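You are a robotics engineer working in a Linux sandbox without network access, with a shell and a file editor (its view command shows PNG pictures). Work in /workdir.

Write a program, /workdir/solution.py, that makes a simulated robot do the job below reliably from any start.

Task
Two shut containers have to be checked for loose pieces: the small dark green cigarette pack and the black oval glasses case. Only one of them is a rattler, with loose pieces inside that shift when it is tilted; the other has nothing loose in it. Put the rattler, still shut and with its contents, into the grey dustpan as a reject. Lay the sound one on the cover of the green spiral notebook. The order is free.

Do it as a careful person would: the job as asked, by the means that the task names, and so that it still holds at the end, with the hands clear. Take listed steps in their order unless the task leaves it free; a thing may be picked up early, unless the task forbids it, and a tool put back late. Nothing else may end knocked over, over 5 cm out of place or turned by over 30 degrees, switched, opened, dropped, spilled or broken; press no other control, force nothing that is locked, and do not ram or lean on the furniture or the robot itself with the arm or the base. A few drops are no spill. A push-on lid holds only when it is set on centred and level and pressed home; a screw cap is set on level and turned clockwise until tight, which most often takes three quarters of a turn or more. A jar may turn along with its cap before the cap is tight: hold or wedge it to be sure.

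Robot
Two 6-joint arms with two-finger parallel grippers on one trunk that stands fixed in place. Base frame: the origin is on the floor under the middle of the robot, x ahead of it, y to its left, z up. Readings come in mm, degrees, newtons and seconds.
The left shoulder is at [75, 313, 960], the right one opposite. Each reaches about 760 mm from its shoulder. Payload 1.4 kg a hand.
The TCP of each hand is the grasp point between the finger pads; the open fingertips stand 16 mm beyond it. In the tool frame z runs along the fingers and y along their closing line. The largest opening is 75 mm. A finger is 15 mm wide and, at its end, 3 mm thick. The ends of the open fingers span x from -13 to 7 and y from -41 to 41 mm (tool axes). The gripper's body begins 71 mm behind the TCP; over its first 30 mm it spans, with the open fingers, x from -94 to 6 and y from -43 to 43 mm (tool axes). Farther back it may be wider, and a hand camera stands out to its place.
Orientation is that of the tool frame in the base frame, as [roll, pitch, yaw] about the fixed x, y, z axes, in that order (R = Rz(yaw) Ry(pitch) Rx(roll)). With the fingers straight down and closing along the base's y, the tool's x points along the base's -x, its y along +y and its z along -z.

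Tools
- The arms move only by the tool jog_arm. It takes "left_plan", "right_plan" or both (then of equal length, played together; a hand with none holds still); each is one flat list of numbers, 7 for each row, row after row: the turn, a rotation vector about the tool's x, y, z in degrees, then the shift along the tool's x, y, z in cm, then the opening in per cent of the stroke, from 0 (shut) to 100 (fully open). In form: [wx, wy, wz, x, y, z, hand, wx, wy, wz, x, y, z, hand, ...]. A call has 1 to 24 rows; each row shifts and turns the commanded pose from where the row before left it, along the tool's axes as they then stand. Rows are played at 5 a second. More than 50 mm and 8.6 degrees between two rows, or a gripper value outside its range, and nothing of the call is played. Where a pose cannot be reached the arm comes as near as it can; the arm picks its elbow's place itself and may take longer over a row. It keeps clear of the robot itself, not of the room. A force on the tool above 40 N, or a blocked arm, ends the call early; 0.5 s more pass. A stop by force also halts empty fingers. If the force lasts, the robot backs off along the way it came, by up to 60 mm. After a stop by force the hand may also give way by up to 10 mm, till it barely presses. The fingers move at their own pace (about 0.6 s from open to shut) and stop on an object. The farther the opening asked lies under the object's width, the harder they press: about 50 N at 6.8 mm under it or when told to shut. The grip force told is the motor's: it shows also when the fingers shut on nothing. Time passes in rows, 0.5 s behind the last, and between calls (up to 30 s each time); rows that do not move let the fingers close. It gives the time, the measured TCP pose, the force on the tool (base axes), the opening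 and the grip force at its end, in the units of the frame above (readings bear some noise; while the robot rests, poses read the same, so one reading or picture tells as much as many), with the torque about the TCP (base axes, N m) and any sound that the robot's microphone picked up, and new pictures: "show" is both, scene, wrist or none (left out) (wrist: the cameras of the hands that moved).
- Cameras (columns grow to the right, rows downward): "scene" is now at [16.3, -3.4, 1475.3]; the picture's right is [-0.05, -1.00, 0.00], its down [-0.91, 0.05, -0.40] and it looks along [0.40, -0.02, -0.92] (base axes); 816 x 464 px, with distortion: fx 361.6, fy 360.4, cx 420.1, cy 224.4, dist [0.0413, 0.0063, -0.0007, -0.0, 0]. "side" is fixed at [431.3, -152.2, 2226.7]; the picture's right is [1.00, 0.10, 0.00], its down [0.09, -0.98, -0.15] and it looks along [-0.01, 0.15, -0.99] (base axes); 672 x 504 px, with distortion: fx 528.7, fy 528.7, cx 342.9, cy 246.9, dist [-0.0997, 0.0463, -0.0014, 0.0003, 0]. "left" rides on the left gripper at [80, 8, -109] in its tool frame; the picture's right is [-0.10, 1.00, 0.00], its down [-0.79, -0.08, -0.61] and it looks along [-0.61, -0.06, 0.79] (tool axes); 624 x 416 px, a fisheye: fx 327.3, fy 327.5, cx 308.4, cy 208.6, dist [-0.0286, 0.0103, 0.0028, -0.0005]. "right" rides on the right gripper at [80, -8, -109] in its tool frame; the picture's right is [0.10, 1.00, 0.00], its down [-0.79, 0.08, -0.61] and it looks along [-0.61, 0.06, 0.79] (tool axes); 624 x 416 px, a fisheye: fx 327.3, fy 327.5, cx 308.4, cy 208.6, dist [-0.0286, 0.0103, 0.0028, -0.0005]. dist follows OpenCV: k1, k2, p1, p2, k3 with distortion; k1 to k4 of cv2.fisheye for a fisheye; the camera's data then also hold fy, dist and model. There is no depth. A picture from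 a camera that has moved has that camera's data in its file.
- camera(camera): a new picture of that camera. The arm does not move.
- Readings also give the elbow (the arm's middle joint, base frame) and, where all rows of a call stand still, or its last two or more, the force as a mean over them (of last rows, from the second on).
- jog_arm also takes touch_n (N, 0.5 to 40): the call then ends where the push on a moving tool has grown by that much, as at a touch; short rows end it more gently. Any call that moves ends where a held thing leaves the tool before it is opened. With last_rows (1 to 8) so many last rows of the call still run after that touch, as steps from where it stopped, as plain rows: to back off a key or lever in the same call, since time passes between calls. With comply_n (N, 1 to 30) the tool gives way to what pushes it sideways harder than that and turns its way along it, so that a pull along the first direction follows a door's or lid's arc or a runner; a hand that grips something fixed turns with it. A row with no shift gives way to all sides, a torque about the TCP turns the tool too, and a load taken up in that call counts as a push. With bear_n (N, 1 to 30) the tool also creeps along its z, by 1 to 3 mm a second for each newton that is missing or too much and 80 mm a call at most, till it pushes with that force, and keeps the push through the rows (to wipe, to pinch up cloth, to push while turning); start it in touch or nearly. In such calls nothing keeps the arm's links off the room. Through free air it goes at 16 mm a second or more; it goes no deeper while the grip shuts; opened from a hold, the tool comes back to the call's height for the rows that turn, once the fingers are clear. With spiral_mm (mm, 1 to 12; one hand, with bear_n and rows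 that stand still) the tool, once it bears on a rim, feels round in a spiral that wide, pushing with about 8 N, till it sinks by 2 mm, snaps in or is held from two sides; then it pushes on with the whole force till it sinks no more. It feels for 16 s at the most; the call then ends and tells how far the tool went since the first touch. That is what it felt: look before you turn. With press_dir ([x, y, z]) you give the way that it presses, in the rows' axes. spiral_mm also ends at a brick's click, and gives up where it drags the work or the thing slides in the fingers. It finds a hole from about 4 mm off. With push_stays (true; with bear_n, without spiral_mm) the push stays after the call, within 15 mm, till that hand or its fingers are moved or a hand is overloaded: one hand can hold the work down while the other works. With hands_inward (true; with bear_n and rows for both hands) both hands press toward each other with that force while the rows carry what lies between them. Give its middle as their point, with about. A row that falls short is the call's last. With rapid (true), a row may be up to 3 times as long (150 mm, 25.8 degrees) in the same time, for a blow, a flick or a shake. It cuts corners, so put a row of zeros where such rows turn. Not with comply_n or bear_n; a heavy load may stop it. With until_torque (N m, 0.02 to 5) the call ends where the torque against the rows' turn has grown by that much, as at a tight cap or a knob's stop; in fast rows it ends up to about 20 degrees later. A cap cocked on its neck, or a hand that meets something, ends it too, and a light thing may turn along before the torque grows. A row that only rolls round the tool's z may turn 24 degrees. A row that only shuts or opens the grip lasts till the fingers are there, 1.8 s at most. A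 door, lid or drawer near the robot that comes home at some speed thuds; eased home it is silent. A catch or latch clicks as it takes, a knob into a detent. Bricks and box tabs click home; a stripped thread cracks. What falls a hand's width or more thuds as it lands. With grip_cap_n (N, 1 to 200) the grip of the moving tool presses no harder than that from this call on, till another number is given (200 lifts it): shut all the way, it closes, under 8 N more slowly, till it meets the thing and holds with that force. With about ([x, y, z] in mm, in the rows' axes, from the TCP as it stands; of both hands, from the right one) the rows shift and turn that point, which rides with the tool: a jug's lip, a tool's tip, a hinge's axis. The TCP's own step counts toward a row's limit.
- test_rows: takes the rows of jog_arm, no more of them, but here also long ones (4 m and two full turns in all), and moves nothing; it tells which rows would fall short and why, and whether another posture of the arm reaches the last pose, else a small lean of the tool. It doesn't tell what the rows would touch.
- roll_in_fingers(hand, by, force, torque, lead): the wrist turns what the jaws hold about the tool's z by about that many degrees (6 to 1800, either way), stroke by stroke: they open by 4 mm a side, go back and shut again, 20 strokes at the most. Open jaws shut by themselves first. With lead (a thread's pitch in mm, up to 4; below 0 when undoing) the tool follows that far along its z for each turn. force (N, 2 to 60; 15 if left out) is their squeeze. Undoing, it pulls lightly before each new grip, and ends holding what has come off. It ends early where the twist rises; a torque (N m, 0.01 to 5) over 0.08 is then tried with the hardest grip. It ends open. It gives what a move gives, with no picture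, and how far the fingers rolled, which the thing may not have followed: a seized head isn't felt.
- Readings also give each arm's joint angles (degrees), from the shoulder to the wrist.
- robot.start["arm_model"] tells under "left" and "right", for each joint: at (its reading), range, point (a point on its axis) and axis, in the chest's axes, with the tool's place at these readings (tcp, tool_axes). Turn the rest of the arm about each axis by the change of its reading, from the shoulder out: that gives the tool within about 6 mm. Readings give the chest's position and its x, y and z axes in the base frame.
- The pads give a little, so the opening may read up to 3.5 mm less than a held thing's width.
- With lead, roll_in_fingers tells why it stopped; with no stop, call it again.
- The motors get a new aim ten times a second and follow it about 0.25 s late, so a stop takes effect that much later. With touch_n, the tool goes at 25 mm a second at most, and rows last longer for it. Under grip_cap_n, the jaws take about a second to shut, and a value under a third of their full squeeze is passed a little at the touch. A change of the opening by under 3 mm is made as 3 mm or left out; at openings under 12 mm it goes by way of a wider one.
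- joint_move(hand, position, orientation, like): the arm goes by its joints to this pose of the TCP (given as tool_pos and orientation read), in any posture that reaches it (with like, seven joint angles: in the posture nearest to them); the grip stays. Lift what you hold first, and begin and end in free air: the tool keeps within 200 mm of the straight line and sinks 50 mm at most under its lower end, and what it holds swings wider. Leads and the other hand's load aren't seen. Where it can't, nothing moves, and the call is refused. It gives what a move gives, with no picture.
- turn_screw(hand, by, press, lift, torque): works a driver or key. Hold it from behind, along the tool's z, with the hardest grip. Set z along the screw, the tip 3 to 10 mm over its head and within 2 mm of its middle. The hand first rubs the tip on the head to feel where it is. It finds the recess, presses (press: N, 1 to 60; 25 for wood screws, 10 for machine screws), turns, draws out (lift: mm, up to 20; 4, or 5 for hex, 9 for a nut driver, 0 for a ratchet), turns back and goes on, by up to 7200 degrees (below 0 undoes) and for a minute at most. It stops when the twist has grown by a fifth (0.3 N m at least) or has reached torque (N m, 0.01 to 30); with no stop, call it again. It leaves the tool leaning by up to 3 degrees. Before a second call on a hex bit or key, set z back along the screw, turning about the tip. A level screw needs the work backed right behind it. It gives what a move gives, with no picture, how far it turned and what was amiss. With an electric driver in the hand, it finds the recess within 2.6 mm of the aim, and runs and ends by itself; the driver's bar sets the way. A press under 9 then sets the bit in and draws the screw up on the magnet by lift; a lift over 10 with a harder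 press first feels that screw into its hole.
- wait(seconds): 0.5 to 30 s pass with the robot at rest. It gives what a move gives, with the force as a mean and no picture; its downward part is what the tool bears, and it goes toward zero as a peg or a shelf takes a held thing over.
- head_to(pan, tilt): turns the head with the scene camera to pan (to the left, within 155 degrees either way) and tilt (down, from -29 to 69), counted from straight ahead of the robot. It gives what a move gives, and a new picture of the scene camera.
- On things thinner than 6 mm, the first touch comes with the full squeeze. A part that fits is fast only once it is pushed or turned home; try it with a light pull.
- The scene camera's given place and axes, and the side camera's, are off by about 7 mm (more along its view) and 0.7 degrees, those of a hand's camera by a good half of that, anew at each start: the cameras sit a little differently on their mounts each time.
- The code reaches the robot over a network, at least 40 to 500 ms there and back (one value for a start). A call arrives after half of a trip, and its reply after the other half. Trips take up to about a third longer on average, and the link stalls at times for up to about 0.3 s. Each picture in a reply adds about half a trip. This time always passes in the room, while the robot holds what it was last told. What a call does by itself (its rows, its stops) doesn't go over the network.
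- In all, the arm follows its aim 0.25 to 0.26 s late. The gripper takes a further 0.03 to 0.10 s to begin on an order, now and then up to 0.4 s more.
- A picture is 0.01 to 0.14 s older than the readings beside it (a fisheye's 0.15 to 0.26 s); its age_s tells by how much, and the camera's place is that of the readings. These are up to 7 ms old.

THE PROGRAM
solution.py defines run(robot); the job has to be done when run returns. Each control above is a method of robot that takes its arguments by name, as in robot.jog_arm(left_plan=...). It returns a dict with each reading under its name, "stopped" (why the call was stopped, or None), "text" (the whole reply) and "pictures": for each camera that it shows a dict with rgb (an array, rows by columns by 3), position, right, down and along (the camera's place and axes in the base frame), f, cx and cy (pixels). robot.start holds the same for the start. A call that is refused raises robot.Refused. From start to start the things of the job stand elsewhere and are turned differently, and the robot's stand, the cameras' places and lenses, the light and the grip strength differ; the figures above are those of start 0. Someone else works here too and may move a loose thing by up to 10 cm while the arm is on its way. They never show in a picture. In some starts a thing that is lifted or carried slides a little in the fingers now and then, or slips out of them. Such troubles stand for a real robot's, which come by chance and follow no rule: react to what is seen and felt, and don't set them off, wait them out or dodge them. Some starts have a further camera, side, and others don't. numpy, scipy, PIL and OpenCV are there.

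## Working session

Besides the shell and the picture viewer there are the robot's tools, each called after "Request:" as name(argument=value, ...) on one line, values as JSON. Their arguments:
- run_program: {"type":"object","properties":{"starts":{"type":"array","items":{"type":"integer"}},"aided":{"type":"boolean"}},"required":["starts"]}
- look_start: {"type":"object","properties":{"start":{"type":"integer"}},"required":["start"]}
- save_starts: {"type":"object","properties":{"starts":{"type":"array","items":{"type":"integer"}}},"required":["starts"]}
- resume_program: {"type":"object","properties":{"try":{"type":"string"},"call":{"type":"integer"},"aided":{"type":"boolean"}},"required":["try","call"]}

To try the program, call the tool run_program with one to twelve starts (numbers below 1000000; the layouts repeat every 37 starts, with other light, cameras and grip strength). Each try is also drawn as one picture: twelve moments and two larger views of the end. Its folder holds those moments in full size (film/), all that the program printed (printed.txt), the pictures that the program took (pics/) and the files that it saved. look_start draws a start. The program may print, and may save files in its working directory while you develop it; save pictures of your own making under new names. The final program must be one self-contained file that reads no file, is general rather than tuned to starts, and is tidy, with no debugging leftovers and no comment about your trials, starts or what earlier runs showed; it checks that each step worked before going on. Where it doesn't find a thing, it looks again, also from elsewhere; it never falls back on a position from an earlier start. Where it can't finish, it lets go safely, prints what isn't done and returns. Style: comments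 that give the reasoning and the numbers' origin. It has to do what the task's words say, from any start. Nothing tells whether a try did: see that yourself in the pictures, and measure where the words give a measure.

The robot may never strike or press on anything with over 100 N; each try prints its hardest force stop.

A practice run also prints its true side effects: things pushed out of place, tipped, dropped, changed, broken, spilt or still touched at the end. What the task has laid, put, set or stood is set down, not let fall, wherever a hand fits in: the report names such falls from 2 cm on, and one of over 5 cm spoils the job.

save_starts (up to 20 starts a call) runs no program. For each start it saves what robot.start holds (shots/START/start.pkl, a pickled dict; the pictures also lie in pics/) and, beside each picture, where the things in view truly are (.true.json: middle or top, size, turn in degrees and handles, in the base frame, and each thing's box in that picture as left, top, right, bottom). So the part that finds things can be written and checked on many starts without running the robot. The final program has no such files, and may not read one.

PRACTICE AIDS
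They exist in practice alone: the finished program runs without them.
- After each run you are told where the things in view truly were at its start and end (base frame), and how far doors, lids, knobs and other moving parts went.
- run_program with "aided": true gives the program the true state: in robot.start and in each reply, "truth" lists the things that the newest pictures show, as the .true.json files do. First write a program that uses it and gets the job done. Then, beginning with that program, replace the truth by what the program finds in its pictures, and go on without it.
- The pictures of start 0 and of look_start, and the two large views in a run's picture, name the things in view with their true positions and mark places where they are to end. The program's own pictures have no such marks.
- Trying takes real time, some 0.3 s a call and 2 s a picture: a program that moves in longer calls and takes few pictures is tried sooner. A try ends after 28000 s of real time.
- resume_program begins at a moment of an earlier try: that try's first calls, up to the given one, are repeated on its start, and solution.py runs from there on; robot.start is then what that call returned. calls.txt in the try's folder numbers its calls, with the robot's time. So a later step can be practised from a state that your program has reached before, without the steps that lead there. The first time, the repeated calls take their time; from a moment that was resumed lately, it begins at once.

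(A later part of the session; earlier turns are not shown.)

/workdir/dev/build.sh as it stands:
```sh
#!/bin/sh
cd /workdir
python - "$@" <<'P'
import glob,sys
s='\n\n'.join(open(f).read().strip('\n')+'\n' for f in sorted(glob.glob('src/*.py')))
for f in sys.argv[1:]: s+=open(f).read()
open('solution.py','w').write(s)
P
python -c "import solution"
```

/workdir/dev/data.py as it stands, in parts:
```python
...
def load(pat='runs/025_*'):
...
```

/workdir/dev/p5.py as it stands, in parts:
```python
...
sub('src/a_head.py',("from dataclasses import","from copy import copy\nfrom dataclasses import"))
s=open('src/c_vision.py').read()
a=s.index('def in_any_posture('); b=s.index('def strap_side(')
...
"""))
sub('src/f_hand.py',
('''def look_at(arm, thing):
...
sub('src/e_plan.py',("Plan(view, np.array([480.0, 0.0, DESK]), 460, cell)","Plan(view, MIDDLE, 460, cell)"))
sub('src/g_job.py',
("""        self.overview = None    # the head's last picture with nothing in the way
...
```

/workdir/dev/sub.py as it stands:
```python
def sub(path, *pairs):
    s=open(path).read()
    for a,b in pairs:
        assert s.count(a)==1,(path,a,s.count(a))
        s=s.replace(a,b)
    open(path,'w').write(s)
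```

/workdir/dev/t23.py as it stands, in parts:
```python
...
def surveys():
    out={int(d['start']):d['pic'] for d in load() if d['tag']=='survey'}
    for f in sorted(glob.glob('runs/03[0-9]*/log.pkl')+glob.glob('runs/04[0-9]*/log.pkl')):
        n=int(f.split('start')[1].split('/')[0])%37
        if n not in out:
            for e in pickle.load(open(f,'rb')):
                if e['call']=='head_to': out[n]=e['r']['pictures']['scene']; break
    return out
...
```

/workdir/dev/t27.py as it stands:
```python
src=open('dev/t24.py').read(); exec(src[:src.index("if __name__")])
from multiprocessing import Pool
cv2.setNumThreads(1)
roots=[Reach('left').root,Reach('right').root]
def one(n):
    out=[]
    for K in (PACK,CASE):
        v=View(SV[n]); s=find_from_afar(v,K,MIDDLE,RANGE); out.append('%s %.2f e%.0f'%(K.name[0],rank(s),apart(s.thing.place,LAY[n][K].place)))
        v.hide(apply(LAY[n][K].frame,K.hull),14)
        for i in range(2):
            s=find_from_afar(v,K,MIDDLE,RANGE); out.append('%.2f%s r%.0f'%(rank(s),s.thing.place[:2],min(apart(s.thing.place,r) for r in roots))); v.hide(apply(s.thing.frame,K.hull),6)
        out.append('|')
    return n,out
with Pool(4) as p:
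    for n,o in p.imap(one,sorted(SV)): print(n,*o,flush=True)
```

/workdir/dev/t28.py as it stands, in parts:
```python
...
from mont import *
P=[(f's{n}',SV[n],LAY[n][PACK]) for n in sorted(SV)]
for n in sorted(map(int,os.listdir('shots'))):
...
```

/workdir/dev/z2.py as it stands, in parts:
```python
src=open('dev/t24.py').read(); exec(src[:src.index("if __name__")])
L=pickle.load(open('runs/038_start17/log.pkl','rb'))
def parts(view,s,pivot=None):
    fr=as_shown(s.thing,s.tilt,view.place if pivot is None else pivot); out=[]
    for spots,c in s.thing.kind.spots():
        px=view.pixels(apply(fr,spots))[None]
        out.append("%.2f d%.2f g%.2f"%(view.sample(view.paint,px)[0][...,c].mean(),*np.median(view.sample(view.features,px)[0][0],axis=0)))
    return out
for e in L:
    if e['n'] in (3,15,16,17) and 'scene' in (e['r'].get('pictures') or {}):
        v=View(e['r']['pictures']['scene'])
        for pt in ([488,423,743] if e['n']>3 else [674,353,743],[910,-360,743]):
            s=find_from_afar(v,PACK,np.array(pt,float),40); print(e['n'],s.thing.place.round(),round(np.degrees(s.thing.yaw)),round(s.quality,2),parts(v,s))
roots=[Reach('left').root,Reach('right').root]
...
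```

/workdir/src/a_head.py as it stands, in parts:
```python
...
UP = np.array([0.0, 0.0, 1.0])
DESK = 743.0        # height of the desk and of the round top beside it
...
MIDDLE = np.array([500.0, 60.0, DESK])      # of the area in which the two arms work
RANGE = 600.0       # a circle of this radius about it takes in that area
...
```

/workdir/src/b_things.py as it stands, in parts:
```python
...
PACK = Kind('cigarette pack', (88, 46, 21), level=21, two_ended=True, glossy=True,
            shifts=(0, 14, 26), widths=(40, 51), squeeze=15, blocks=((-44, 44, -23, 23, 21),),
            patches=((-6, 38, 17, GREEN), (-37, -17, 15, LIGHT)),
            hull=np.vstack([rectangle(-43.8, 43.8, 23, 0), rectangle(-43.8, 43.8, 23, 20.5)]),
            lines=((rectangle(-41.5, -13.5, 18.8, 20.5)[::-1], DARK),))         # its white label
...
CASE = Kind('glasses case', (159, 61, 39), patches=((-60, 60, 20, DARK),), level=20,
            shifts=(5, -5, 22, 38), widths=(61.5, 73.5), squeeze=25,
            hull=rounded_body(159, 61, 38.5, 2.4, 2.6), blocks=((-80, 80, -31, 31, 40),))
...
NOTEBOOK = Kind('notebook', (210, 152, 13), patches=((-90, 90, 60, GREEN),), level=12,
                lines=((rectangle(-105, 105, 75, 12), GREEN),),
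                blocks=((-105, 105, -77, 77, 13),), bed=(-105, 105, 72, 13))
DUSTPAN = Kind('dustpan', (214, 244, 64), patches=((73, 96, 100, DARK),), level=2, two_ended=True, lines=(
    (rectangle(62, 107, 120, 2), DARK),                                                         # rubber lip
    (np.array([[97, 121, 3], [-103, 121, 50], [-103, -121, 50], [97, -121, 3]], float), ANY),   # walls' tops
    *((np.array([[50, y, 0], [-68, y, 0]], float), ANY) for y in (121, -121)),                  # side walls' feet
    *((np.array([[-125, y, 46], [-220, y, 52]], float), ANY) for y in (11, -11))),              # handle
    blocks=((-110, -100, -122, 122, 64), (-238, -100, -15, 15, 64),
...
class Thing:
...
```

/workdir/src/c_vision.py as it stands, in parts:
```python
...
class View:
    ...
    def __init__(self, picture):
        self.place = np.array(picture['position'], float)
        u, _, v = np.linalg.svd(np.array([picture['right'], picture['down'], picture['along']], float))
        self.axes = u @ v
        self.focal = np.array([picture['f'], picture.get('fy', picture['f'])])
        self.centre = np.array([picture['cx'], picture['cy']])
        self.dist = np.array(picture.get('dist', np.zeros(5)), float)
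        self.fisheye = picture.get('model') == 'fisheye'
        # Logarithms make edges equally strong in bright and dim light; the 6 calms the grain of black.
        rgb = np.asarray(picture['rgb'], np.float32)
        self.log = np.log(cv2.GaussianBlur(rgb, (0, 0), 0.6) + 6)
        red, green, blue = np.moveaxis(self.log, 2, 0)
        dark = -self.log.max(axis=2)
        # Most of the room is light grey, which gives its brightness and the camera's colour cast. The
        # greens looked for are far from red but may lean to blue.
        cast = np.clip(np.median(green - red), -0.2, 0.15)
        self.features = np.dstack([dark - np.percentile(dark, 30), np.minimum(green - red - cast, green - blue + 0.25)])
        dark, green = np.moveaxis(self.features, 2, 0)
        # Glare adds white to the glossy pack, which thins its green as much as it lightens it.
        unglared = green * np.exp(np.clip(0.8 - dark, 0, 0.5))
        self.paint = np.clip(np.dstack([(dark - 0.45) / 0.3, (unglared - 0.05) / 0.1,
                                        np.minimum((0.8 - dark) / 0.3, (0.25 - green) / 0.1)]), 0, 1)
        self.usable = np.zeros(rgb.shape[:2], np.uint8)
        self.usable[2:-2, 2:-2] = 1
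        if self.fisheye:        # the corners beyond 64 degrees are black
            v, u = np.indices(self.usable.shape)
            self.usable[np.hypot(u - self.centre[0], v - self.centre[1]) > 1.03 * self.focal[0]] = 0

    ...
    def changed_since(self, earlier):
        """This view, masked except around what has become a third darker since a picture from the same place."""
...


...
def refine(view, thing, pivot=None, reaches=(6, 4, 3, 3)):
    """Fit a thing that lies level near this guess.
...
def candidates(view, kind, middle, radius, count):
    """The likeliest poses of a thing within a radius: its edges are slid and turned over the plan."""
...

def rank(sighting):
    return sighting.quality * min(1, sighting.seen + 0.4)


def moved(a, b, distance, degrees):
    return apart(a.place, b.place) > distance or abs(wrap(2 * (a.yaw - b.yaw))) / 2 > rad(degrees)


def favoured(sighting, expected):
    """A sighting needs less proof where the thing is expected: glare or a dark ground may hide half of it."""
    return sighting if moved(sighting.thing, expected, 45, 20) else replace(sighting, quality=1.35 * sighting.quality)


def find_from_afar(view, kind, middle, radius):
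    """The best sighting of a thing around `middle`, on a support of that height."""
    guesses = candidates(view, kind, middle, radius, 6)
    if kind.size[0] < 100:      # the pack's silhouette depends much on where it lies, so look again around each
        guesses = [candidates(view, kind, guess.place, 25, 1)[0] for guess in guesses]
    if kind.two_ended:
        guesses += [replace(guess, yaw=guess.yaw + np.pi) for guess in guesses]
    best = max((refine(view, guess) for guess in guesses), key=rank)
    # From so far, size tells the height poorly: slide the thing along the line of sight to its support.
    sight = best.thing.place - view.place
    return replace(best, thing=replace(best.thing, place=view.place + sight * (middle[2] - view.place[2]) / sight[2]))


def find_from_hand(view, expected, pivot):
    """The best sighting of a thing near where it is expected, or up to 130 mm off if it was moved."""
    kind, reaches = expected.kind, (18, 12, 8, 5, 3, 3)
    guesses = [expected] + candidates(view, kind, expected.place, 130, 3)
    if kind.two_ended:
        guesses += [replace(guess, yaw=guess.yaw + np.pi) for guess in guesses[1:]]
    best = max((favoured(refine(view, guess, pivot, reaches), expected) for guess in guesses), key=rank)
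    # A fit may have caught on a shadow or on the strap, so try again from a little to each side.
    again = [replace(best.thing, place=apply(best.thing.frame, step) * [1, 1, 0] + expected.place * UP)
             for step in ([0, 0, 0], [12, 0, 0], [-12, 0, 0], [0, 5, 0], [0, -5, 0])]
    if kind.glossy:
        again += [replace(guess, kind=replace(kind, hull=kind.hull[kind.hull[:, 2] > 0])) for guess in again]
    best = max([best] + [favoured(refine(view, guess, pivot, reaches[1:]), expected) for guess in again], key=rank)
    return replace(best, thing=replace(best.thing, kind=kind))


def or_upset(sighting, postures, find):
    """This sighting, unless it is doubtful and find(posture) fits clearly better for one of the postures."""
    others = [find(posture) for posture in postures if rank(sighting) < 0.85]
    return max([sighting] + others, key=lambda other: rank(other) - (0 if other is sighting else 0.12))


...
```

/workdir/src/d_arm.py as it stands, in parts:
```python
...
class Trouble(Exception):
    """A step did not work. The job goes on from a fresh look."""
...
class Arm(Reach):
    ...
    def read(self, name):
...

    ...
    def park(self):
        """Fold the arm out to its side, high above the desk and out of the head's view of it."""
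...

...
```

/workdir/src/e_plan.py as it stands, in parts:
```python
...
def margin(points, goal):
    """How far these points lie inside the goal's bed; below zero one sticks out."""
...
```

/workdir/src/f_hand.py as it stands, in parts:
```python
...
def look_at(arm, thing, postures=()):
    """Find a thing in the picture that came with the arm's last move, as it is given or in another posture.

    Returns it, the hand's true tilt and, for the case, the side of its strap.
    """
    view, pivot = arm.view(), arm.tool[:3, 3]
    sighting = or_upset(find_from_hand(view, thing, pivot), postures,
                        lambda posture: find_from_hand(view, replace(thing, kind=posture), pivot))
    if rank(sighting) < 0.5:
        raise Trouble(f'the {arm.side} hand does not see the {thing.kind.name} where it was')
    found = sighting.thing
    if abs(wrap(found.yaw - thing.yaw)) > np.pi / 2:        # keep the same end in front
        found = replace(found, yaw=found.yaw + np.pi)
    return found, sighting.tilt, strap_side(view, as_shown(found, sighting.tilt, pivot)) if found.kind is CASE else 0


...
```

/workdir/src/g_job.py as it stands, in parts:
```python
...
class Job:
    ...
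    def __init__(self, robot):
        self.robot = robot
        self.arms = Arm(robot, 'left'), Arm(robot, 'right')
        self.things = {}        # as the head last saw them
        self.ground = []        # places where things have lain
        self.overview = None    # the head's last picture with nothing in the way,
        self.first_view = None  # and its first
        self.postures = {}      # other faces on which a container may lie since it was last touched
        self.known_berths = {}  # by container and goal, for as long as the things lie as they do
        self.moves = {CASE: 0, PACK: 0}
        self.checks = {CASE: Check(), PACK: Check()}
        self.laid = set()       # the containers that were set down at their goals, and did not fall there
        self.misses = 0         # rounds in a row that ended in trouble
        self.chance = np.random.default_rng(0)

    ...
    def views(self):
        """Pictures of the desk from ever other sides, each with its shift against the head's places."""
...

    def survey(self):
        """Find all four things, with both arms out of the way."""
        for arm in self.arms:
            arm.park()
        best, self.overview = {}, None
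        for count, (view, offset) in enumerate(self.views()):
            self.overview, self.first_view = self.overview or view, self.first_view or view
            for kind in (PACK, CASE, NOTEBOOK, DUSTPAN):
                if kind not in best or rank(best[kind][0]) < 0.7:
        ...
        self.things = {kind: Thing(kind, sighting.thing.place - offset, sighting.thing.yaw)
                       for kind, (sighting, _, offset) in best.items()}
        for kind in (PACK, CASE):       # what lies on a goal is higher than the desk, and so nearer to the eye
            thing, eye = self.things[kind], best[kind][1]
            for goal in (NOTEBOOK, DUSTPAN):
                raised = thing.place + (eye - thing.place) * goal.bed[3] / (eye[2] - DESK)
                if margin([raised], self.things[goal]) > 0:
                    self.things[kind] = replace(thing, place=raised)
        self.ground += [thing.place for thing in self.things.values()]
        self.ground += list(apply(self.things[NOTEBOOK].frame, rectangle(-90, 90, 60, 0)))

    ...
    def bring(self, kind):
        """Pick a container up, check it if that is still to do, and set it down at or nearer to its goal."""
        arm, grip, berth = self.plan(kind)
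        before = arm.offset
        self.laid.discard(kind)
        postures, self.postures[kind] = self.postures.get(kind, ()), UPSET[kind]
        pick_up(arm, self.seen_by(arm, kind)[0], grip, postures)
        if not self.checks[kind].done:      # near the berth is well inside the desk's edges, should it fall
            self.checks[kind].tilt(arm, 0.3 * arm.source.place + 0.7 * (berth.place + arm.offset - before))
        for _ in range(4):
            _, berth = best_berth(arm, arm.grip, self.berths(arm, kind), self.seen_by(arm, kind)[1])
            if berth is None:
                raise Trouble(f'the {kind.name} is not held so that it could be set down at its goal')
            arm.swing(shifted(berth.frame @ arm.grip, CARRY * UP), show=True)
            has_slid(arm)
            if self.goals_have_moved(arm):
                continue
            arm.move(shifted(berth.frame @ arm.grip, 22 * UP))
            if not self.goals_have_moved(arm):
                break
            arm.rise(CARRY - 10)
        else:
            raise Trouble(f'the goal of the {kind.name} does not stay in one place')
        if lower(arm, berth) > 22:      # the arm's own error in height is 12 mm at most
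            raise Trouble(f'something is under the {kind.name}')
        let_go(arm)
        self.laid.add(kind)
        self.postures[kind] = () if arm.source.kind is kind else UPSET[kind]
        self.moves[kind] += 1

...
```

```bash
cd /workdir; python - <<'E'
import sys; sys.path.insert(0,'dev')
from sub import sub
sub('src/c_vision.py',
('''def rank(sighting):
    return sighting.quality * min(1, sighting.seen + 0.4)


''',''),
('''def favoured(sighting, expected):
    """A sighting needs less proof where the thing is expected: glare or a dark ground may hide half of it."""
    return sighting if moved(sighting.thing, expected, 45, 20) else replace(sighting, quality=1.35 * sighting.quality)


def find_from_afar(view, kind, middle, radius):
''','''def rank(sighting, expected=None):
    """How sure a sighting is. Where the thing is expected it needs less proof, as glare may hide half of it."""
    trust = 1.35 if expected and not moved(sighting.thing, expected, 45, 20) else 1
    return sighting.quality * min(1, sighting.seen + 0.4) * trust


def find_from_afar(view, kind, middle, radius, expected=None):
'''),
("""    guesses = candidates(view, kind, middle, radius, 6)
""","""    guesses = candidates(view, kind, middle, radius, 6) + ([expected] if expected else [])
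"""),
("""    best = max((refine(view, guess) for guess in guesses), key=rank)
""","""    best = max((refine(view, guess) for guess in guesses), key=partial(rank, expected=expected))
"""),
("""    kind, reaches = expected.kind, (18, 12, 8, 5, 3, 3)
""","""    kind, reaches, key = expected.kind, (18, 12, 8, 5, 3, 3), partial(rank, expected=expected)
"""),
("""    best = max((favoured(refine(view, guess, pivot, reaches), expected) for guess in guesses), key=rank)
""","""    best = max((refine(view, guess, pivot, reaches) for guess in guesses), key=key)
"""),
("""[favoured(refine(view, guess, pivot, reaches[1:]), expected) for guess in again], key=rank)
""","""[refine(view, guess, pivot, reaches[1:]) for guess in again], key=key)
"""),
("""def or_upset(sighting, postures, find):""","""def or_upset(sighting, postures, find, expected):"""),
("""key=lambda other: rank(other) - (0 if other is sighting else 0.12))""","""key=lambda other: rank(other, expected) * (1.17 if other is sighting else 1))"""))
sub('src/f_hand.py',
("""pivot))
    if rank(sighting) < 0.5:""","""pivot), thing)
    if rank(sighting, thing) < 0.5:"""))
s=open('src/g_job.py').read()
a=s.index("    def survey(self):"); b=s.index("        self.ground += [thing.place for thing")
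s=s[:a]+'''    def seek(self, kind, view, offset):
        """The best sighting of a thing in one view: its rank, and the thing in the head's places."""
        expected = self.laid.get(kind)
        sighting = find_from_afar(view, kind, MIDDLE + offset, RANGE, expected)
        if view is self.overview:       # without its label or its usual outline, it could be taken for clutter
            sighting = or_upset(sighting, self.postures.get(kind, ()), lambda posture: find_from_afar(
                view.changed_since(self.first_view), posture, MIDDLE, RANGE), expected)
        return rank(sighting, expected), Thing(kind, sighting.thing.place - offset, sighting.thing.yaw)

    def survey(self):
        """Find all four things, with both arms out of the way."""
        for arm in self.arms:
            arm.park()
        ranks, things, eyes = dict.fromkeys((PACK, CASE, NOTEBOOK, DUSTPAN), 0), {}, {}
        self.overview = None
        for count, (view, offset) in enumerate(self.views()):
            self.overview, self.first_view = self.overview or view, self.first_view or view
            for kind in [kind for kind in ranks if ranks[kind] < 0.7]:
                sureness, thing = self.seek(kind, view, offset)
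                if sureness > ranks[kind]:
                    ranks[kind], things[kind], eyes[kind] = sureness, thing, view.place
            # A thing in the clear ranks above 0.8, under glare or on a dark ground about 0.65, and clutter below 0.6.
            if min(ranks.values()) >= (0.7 if count < 2 else 0.6):
                break
        for kind in ranks:
            if ranks[kind] < 0.5:
                raise Trouble(f'the {kind.name} was not found')
        self.things = things
        for kind in (PACK, CASE):       # what lies on a goal is higher than the desk, and so nearer to the eye
            thing, eye = things[kind], eyes[kind]
            for goal in (NOTEBOOK, DUSTPAN):
                higher = thing.place + (eye - thing.place) * goal.bed[3] / (eye[2] - DESK)
                if margin([higher], things[goal]) > 0:
                    things[kind] = replace(thing, place=higher)
'''+s[b:]
open('src/g_job.py','w').write(s)
sub('src/g_job.py',
("self.laid = set()       # the containers that were set down at their goals, and did not fall there","self.laid = {}          # where containers were set down, unless they have been touched since"),
("self.laid.discard(kind)","self.laid.pop(kind, None)"),
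("self.laid.add(kind)","self.laid[kind] = replace(berth, place=(berth.place - arm.offset) * [1, 1, 0] + DESK * UP)"))
E
grep -n "known_berths" src/g_job.py; dev/build.sh; sed -i 's/for n in sorted(SV)/for n in sorted(SV)/' dev/t27.py; OMP_NUM_THREADS=1 python dev/t27.py;  python dev/z2.py | head -8
```

```text
14:        self.known_berths = {}  # by container and goal, for as long as the things lie as they do
88:            self.known_berths.clear()
109:        if (kind, goal) not in self.known_berths:       # they take a second to work out, while a load may slide
115:            self.known_berths[kind, goal] = sorted(direct + relays, key=lambda entry: entry[0])
116:        return [(cost, replace(berth, place=berth.place + arm.offset)) for cost, berth in self.known_berths[kind, goal]]
0 c 0.88 e19 0.50[ 808. -445.] r762 0.30[519. -94.] r503 | g 0.99 e15 0.50[ 153. -405.] r140 0.43[407. -67.] r418 |
1 c 0.93 e26 0.32[674. -94.] r648 0.24[ 111. -344.] r67 | g 1.00 e20 0.50[ 70. 397.] r97 0.45[ 420. -394.] r372 |
3 c 0.69 e12 0.47[ 789. -402.] r736 0.25[354. 274.] r295 | g 1.00 e7 0.58[742. 233.] r685 0.42[145. 412.] r140 |
4 c 0.98 e38 0.51[ 780. -462.] r738 0.33[ 597. -158.] r555 | g 1.00 e27 0.43[ 396. -152.] r367 0.48[ 71. 391.] r92 |
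5 c 0.95 e10 0.51[ 759. -459.] r717 0.23[307. 207.] r264 | g 0.98 e11 0.41[ 460. -174.] r419 0.53[ 794. -450.] r749 |
8 c 0.98 e13 0.60[ 750. -472.] r711 0.30[ 490. -369.] r435 | g 0.99 e8 0.43[ 342. -400.] r299 0.42[ 337. -184.] r300 |
9 c 0.84 e11 0.51[ 803. -459.] r760 0.24[395. 371.] r342 | g 1.00 e12 0.42[ 425. -155.] r393 0.53[ 146. -420.] r148 |
12 c 0.96 e25 0.56[ 733. -418.] r683 0.42[ 837. -308.] r777 | g 0.96 e21 0.43[ 422. -185.] r380 0.57[ 763. -407.] r712 |
14 c 0.88 e12 0.34[715. 139.] r675 0.38[ 862. -420.] r811 | g 1.00 e7 0.44[ 144. -413.] r141 0.43[ 510. -364.] r454 |
16 c 0.86 e20 0.29[ 802. -120.] r763 0.27[ 706. -203.] r653 | g 1.00 e12 0.70[ 507. -188.] r461 0.70[344. -21.] r398 |
18 c 0.98 e10 0.51[ 812. -456.] r768 0.25[414. 373.] r362 | g 0.98 e8 0.42[ 431. -221.] r379 0.57[ 111. -224.] r91 |
19 c 0.97 e8 0.51[ 816. -414.] r764 0.30[641.  54.] r631 | g 0.99 e3 0.43[473. -99.] r460 0.54[ 846. -405.] r793 |
21 c 0.96 e20 0.50[ 792. -460.] r749 0.27[362. 382.] r313 | g 1.00 e12 0.54[ 111. -234.] r83 0.48[ 92. 380.] r86 |
25 c 0.93 e20 0.46[ 783. -482.] r746 0.25[ 555. -398.] r504 | g 1.00 e13 0.47[ 484. -433.] r444 0.45[787. 304.] r727 |
34 c 0.85 e35 0.41[ 824. -448.] r778 0.22[402. 281.] r342 | g 0.97 e24 0.52[786. 356.] r728 0.43[157. 439.] r169 |
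3 [671. 365. 743.] 175 0.94 ['0.78 d0.88 g0.15', '1.00 d-0.02 g-0.00']
3 [ 821. -438.  743.] 216 0.25 ['0.79 d0.86 g0.17', '1.00 d-0.05 g0.00']
15 [496. 427. 743.] 33 0.69 ['0.48 d0.30 g0.06', '1.00 d-0.26 g0.00']
15 [ 820. -438.  743.] 217 0.26 ['0.81 d0.88 g0.17', '1.00 d-0.06 g0.00']
16 [490. 426. 743.] 33 0.76 ['0.58 d0.39 g0.08', '1.00 d-0.15 g0.01']
16 [ 846. -423.  743.] 190 0.08 ['0.26 d0.02 g0.01', '1.00 d0.18 g-0.00']
17 [503. 427. 743.] 33 0.66 ['0.52 d0.38 g0.07', '1.00 d-0.21 g0.00']
17 [ 842. -397.  743.] 265 0.19 ['0.19 d0.05 g0.00', '0.98 d0.10 g-0.01']
```

```bash
cd /workdir; python - <<'E'
import sys; sys.path.insert(0,'dev')
from sub import sub
sub('src/c_vision.py',
("""        dark, green = np.moveaxis(self.features, 2, 0)
""","""        yellow = green - blue
        dark, green = np.moveaxis(self.features, 2, 0)
"""),
("""        self.paint = np.clip(np.dstack([(dark - 0.45) / 0.3, (unglared - 0.05) / 0.1,
                                        np.minimum((0.8 - dark) / 0.3, (0.25 - green) / 0.1)]), 0, 1)
""","""        light = np.min([(0.8 - dark) / 0.3, (0.25 - green) / 0.1, (0.8 - yellow) / 0.2], axis=0)
        self.paint = np.clip(np.dstack([(dark - 0.45) / 0.3, (unglared - 0.05) / 0.1, light]), 0, 1)
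"""))
E
dev/build.sh; OMP_NUM_THREADS=1 python dev/t27.py | cut -d'|' -f1; OMP_NUM_THREADS=1 python dev/t28.py; cp dev/m1.png dev/m2.png; python - <<'E'
import pickle,cv2
SV=pickle.load(open('dev/surveys.pkl','rb'))
cv2.imwrite('dev/m1.png',cv2.resize(SV[16]['rgb'][:,:,::-1],None,fx=1.5,fy=1.5))
E
```

```text
0 c 0.88 e19 0.50[ 808. -445.] r762 0.30[519. -94.] r503 
1 c 0.93 e26 0.32[674. -94.] r648 0.24[ 111. -344.] r67 
3 c 0.69 e12 0.47[ 789. -402.] r736 0.25[354. 274.] r295 
4 c 0.98 e38 0.51[ 780. -462.] r738 0.33[ 597. -158.] r555 
5 c 0.95 e10 0.51[ 759. -459.] r717 0.23[307. 207.] r264 
8 c 0.98 e13 0.60[ 750. -472.] r711 0.30[ 490. -369.] r435 
9 c 0.84 e11 0.51[ 803. -459.] r760 0.24[395. 371.] r342 
12 c 0.96 e25 0.56[ 733. -418.] r683 0.42[ 837. -308.] r777 
14 c 0.88 e12 0.34[715. 139.] r675 0.38[ 862. -420.] r811 
16 c 0.86 e20 0.29[ 802. -120.] r763 0.27[ 706. -203.] r653 
18 c 0.98 e10 0.51[ 812. -456.] r768 0.25[414. 373.] r362 
19 c 0.97 e8 0.51[ 816. -414.] r764 0.30[641.  54.] r631 
21 c 0.96 e20 0.50[ 792. -460.] r749 0.27[362. 382.] r313 
25 c 0.93 e20 0.46[ 783. -482.] r746 0.25[ 555. -398.] r504 
34 c 0.85 e35 0.41[ 824. -448.] r778 0.22[402. 281.] r342 
```

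View /workdir/dev/m1.png

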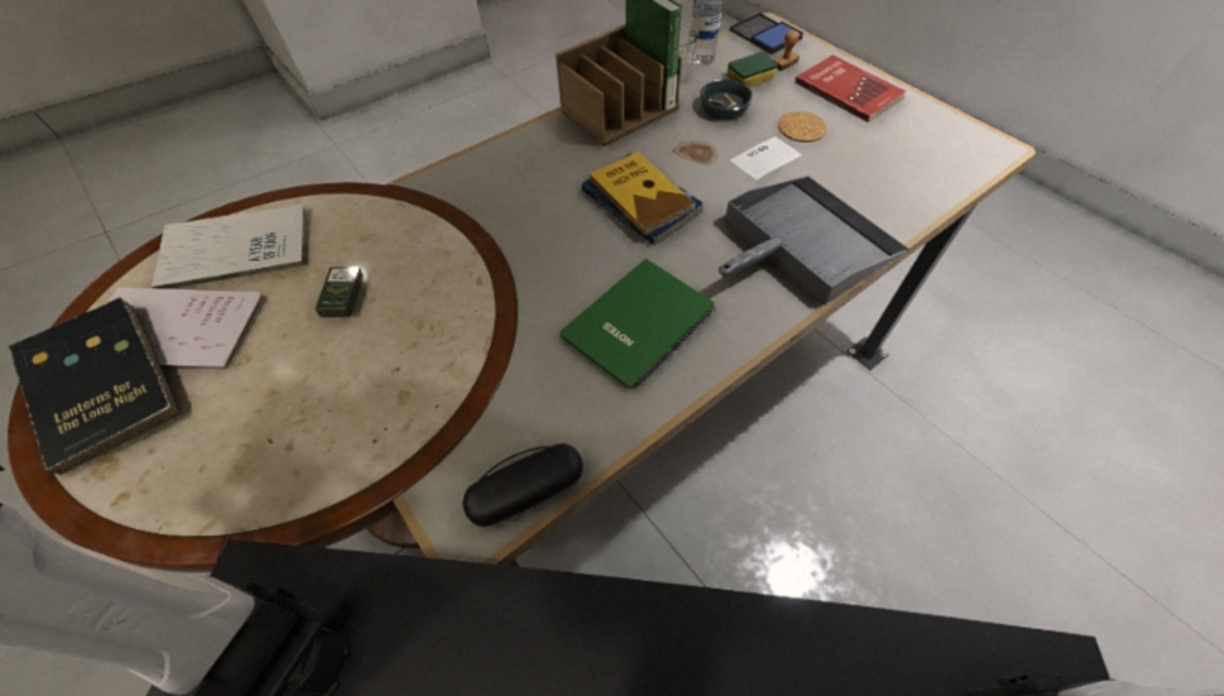

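```bash
cd /workdir; python - <<'E'
import sys; sys.path.insert(0,'dev')
from sub import sub
sub('src/c_vision.py',
("""        yellow = green - blue
""",""),
("""        light = np.min([(0.8 - dark) / 0.3, (0.25 - green) / 0.1, (0.8 - yellow) / 0.2], axis=0)
""","""        light = np.minimum((0.8 - dark) / 0.3, (0.25 - green) / 0.1)
"""))
E
dev/build.sh dev/tail.py
```

```text
(no output)
```

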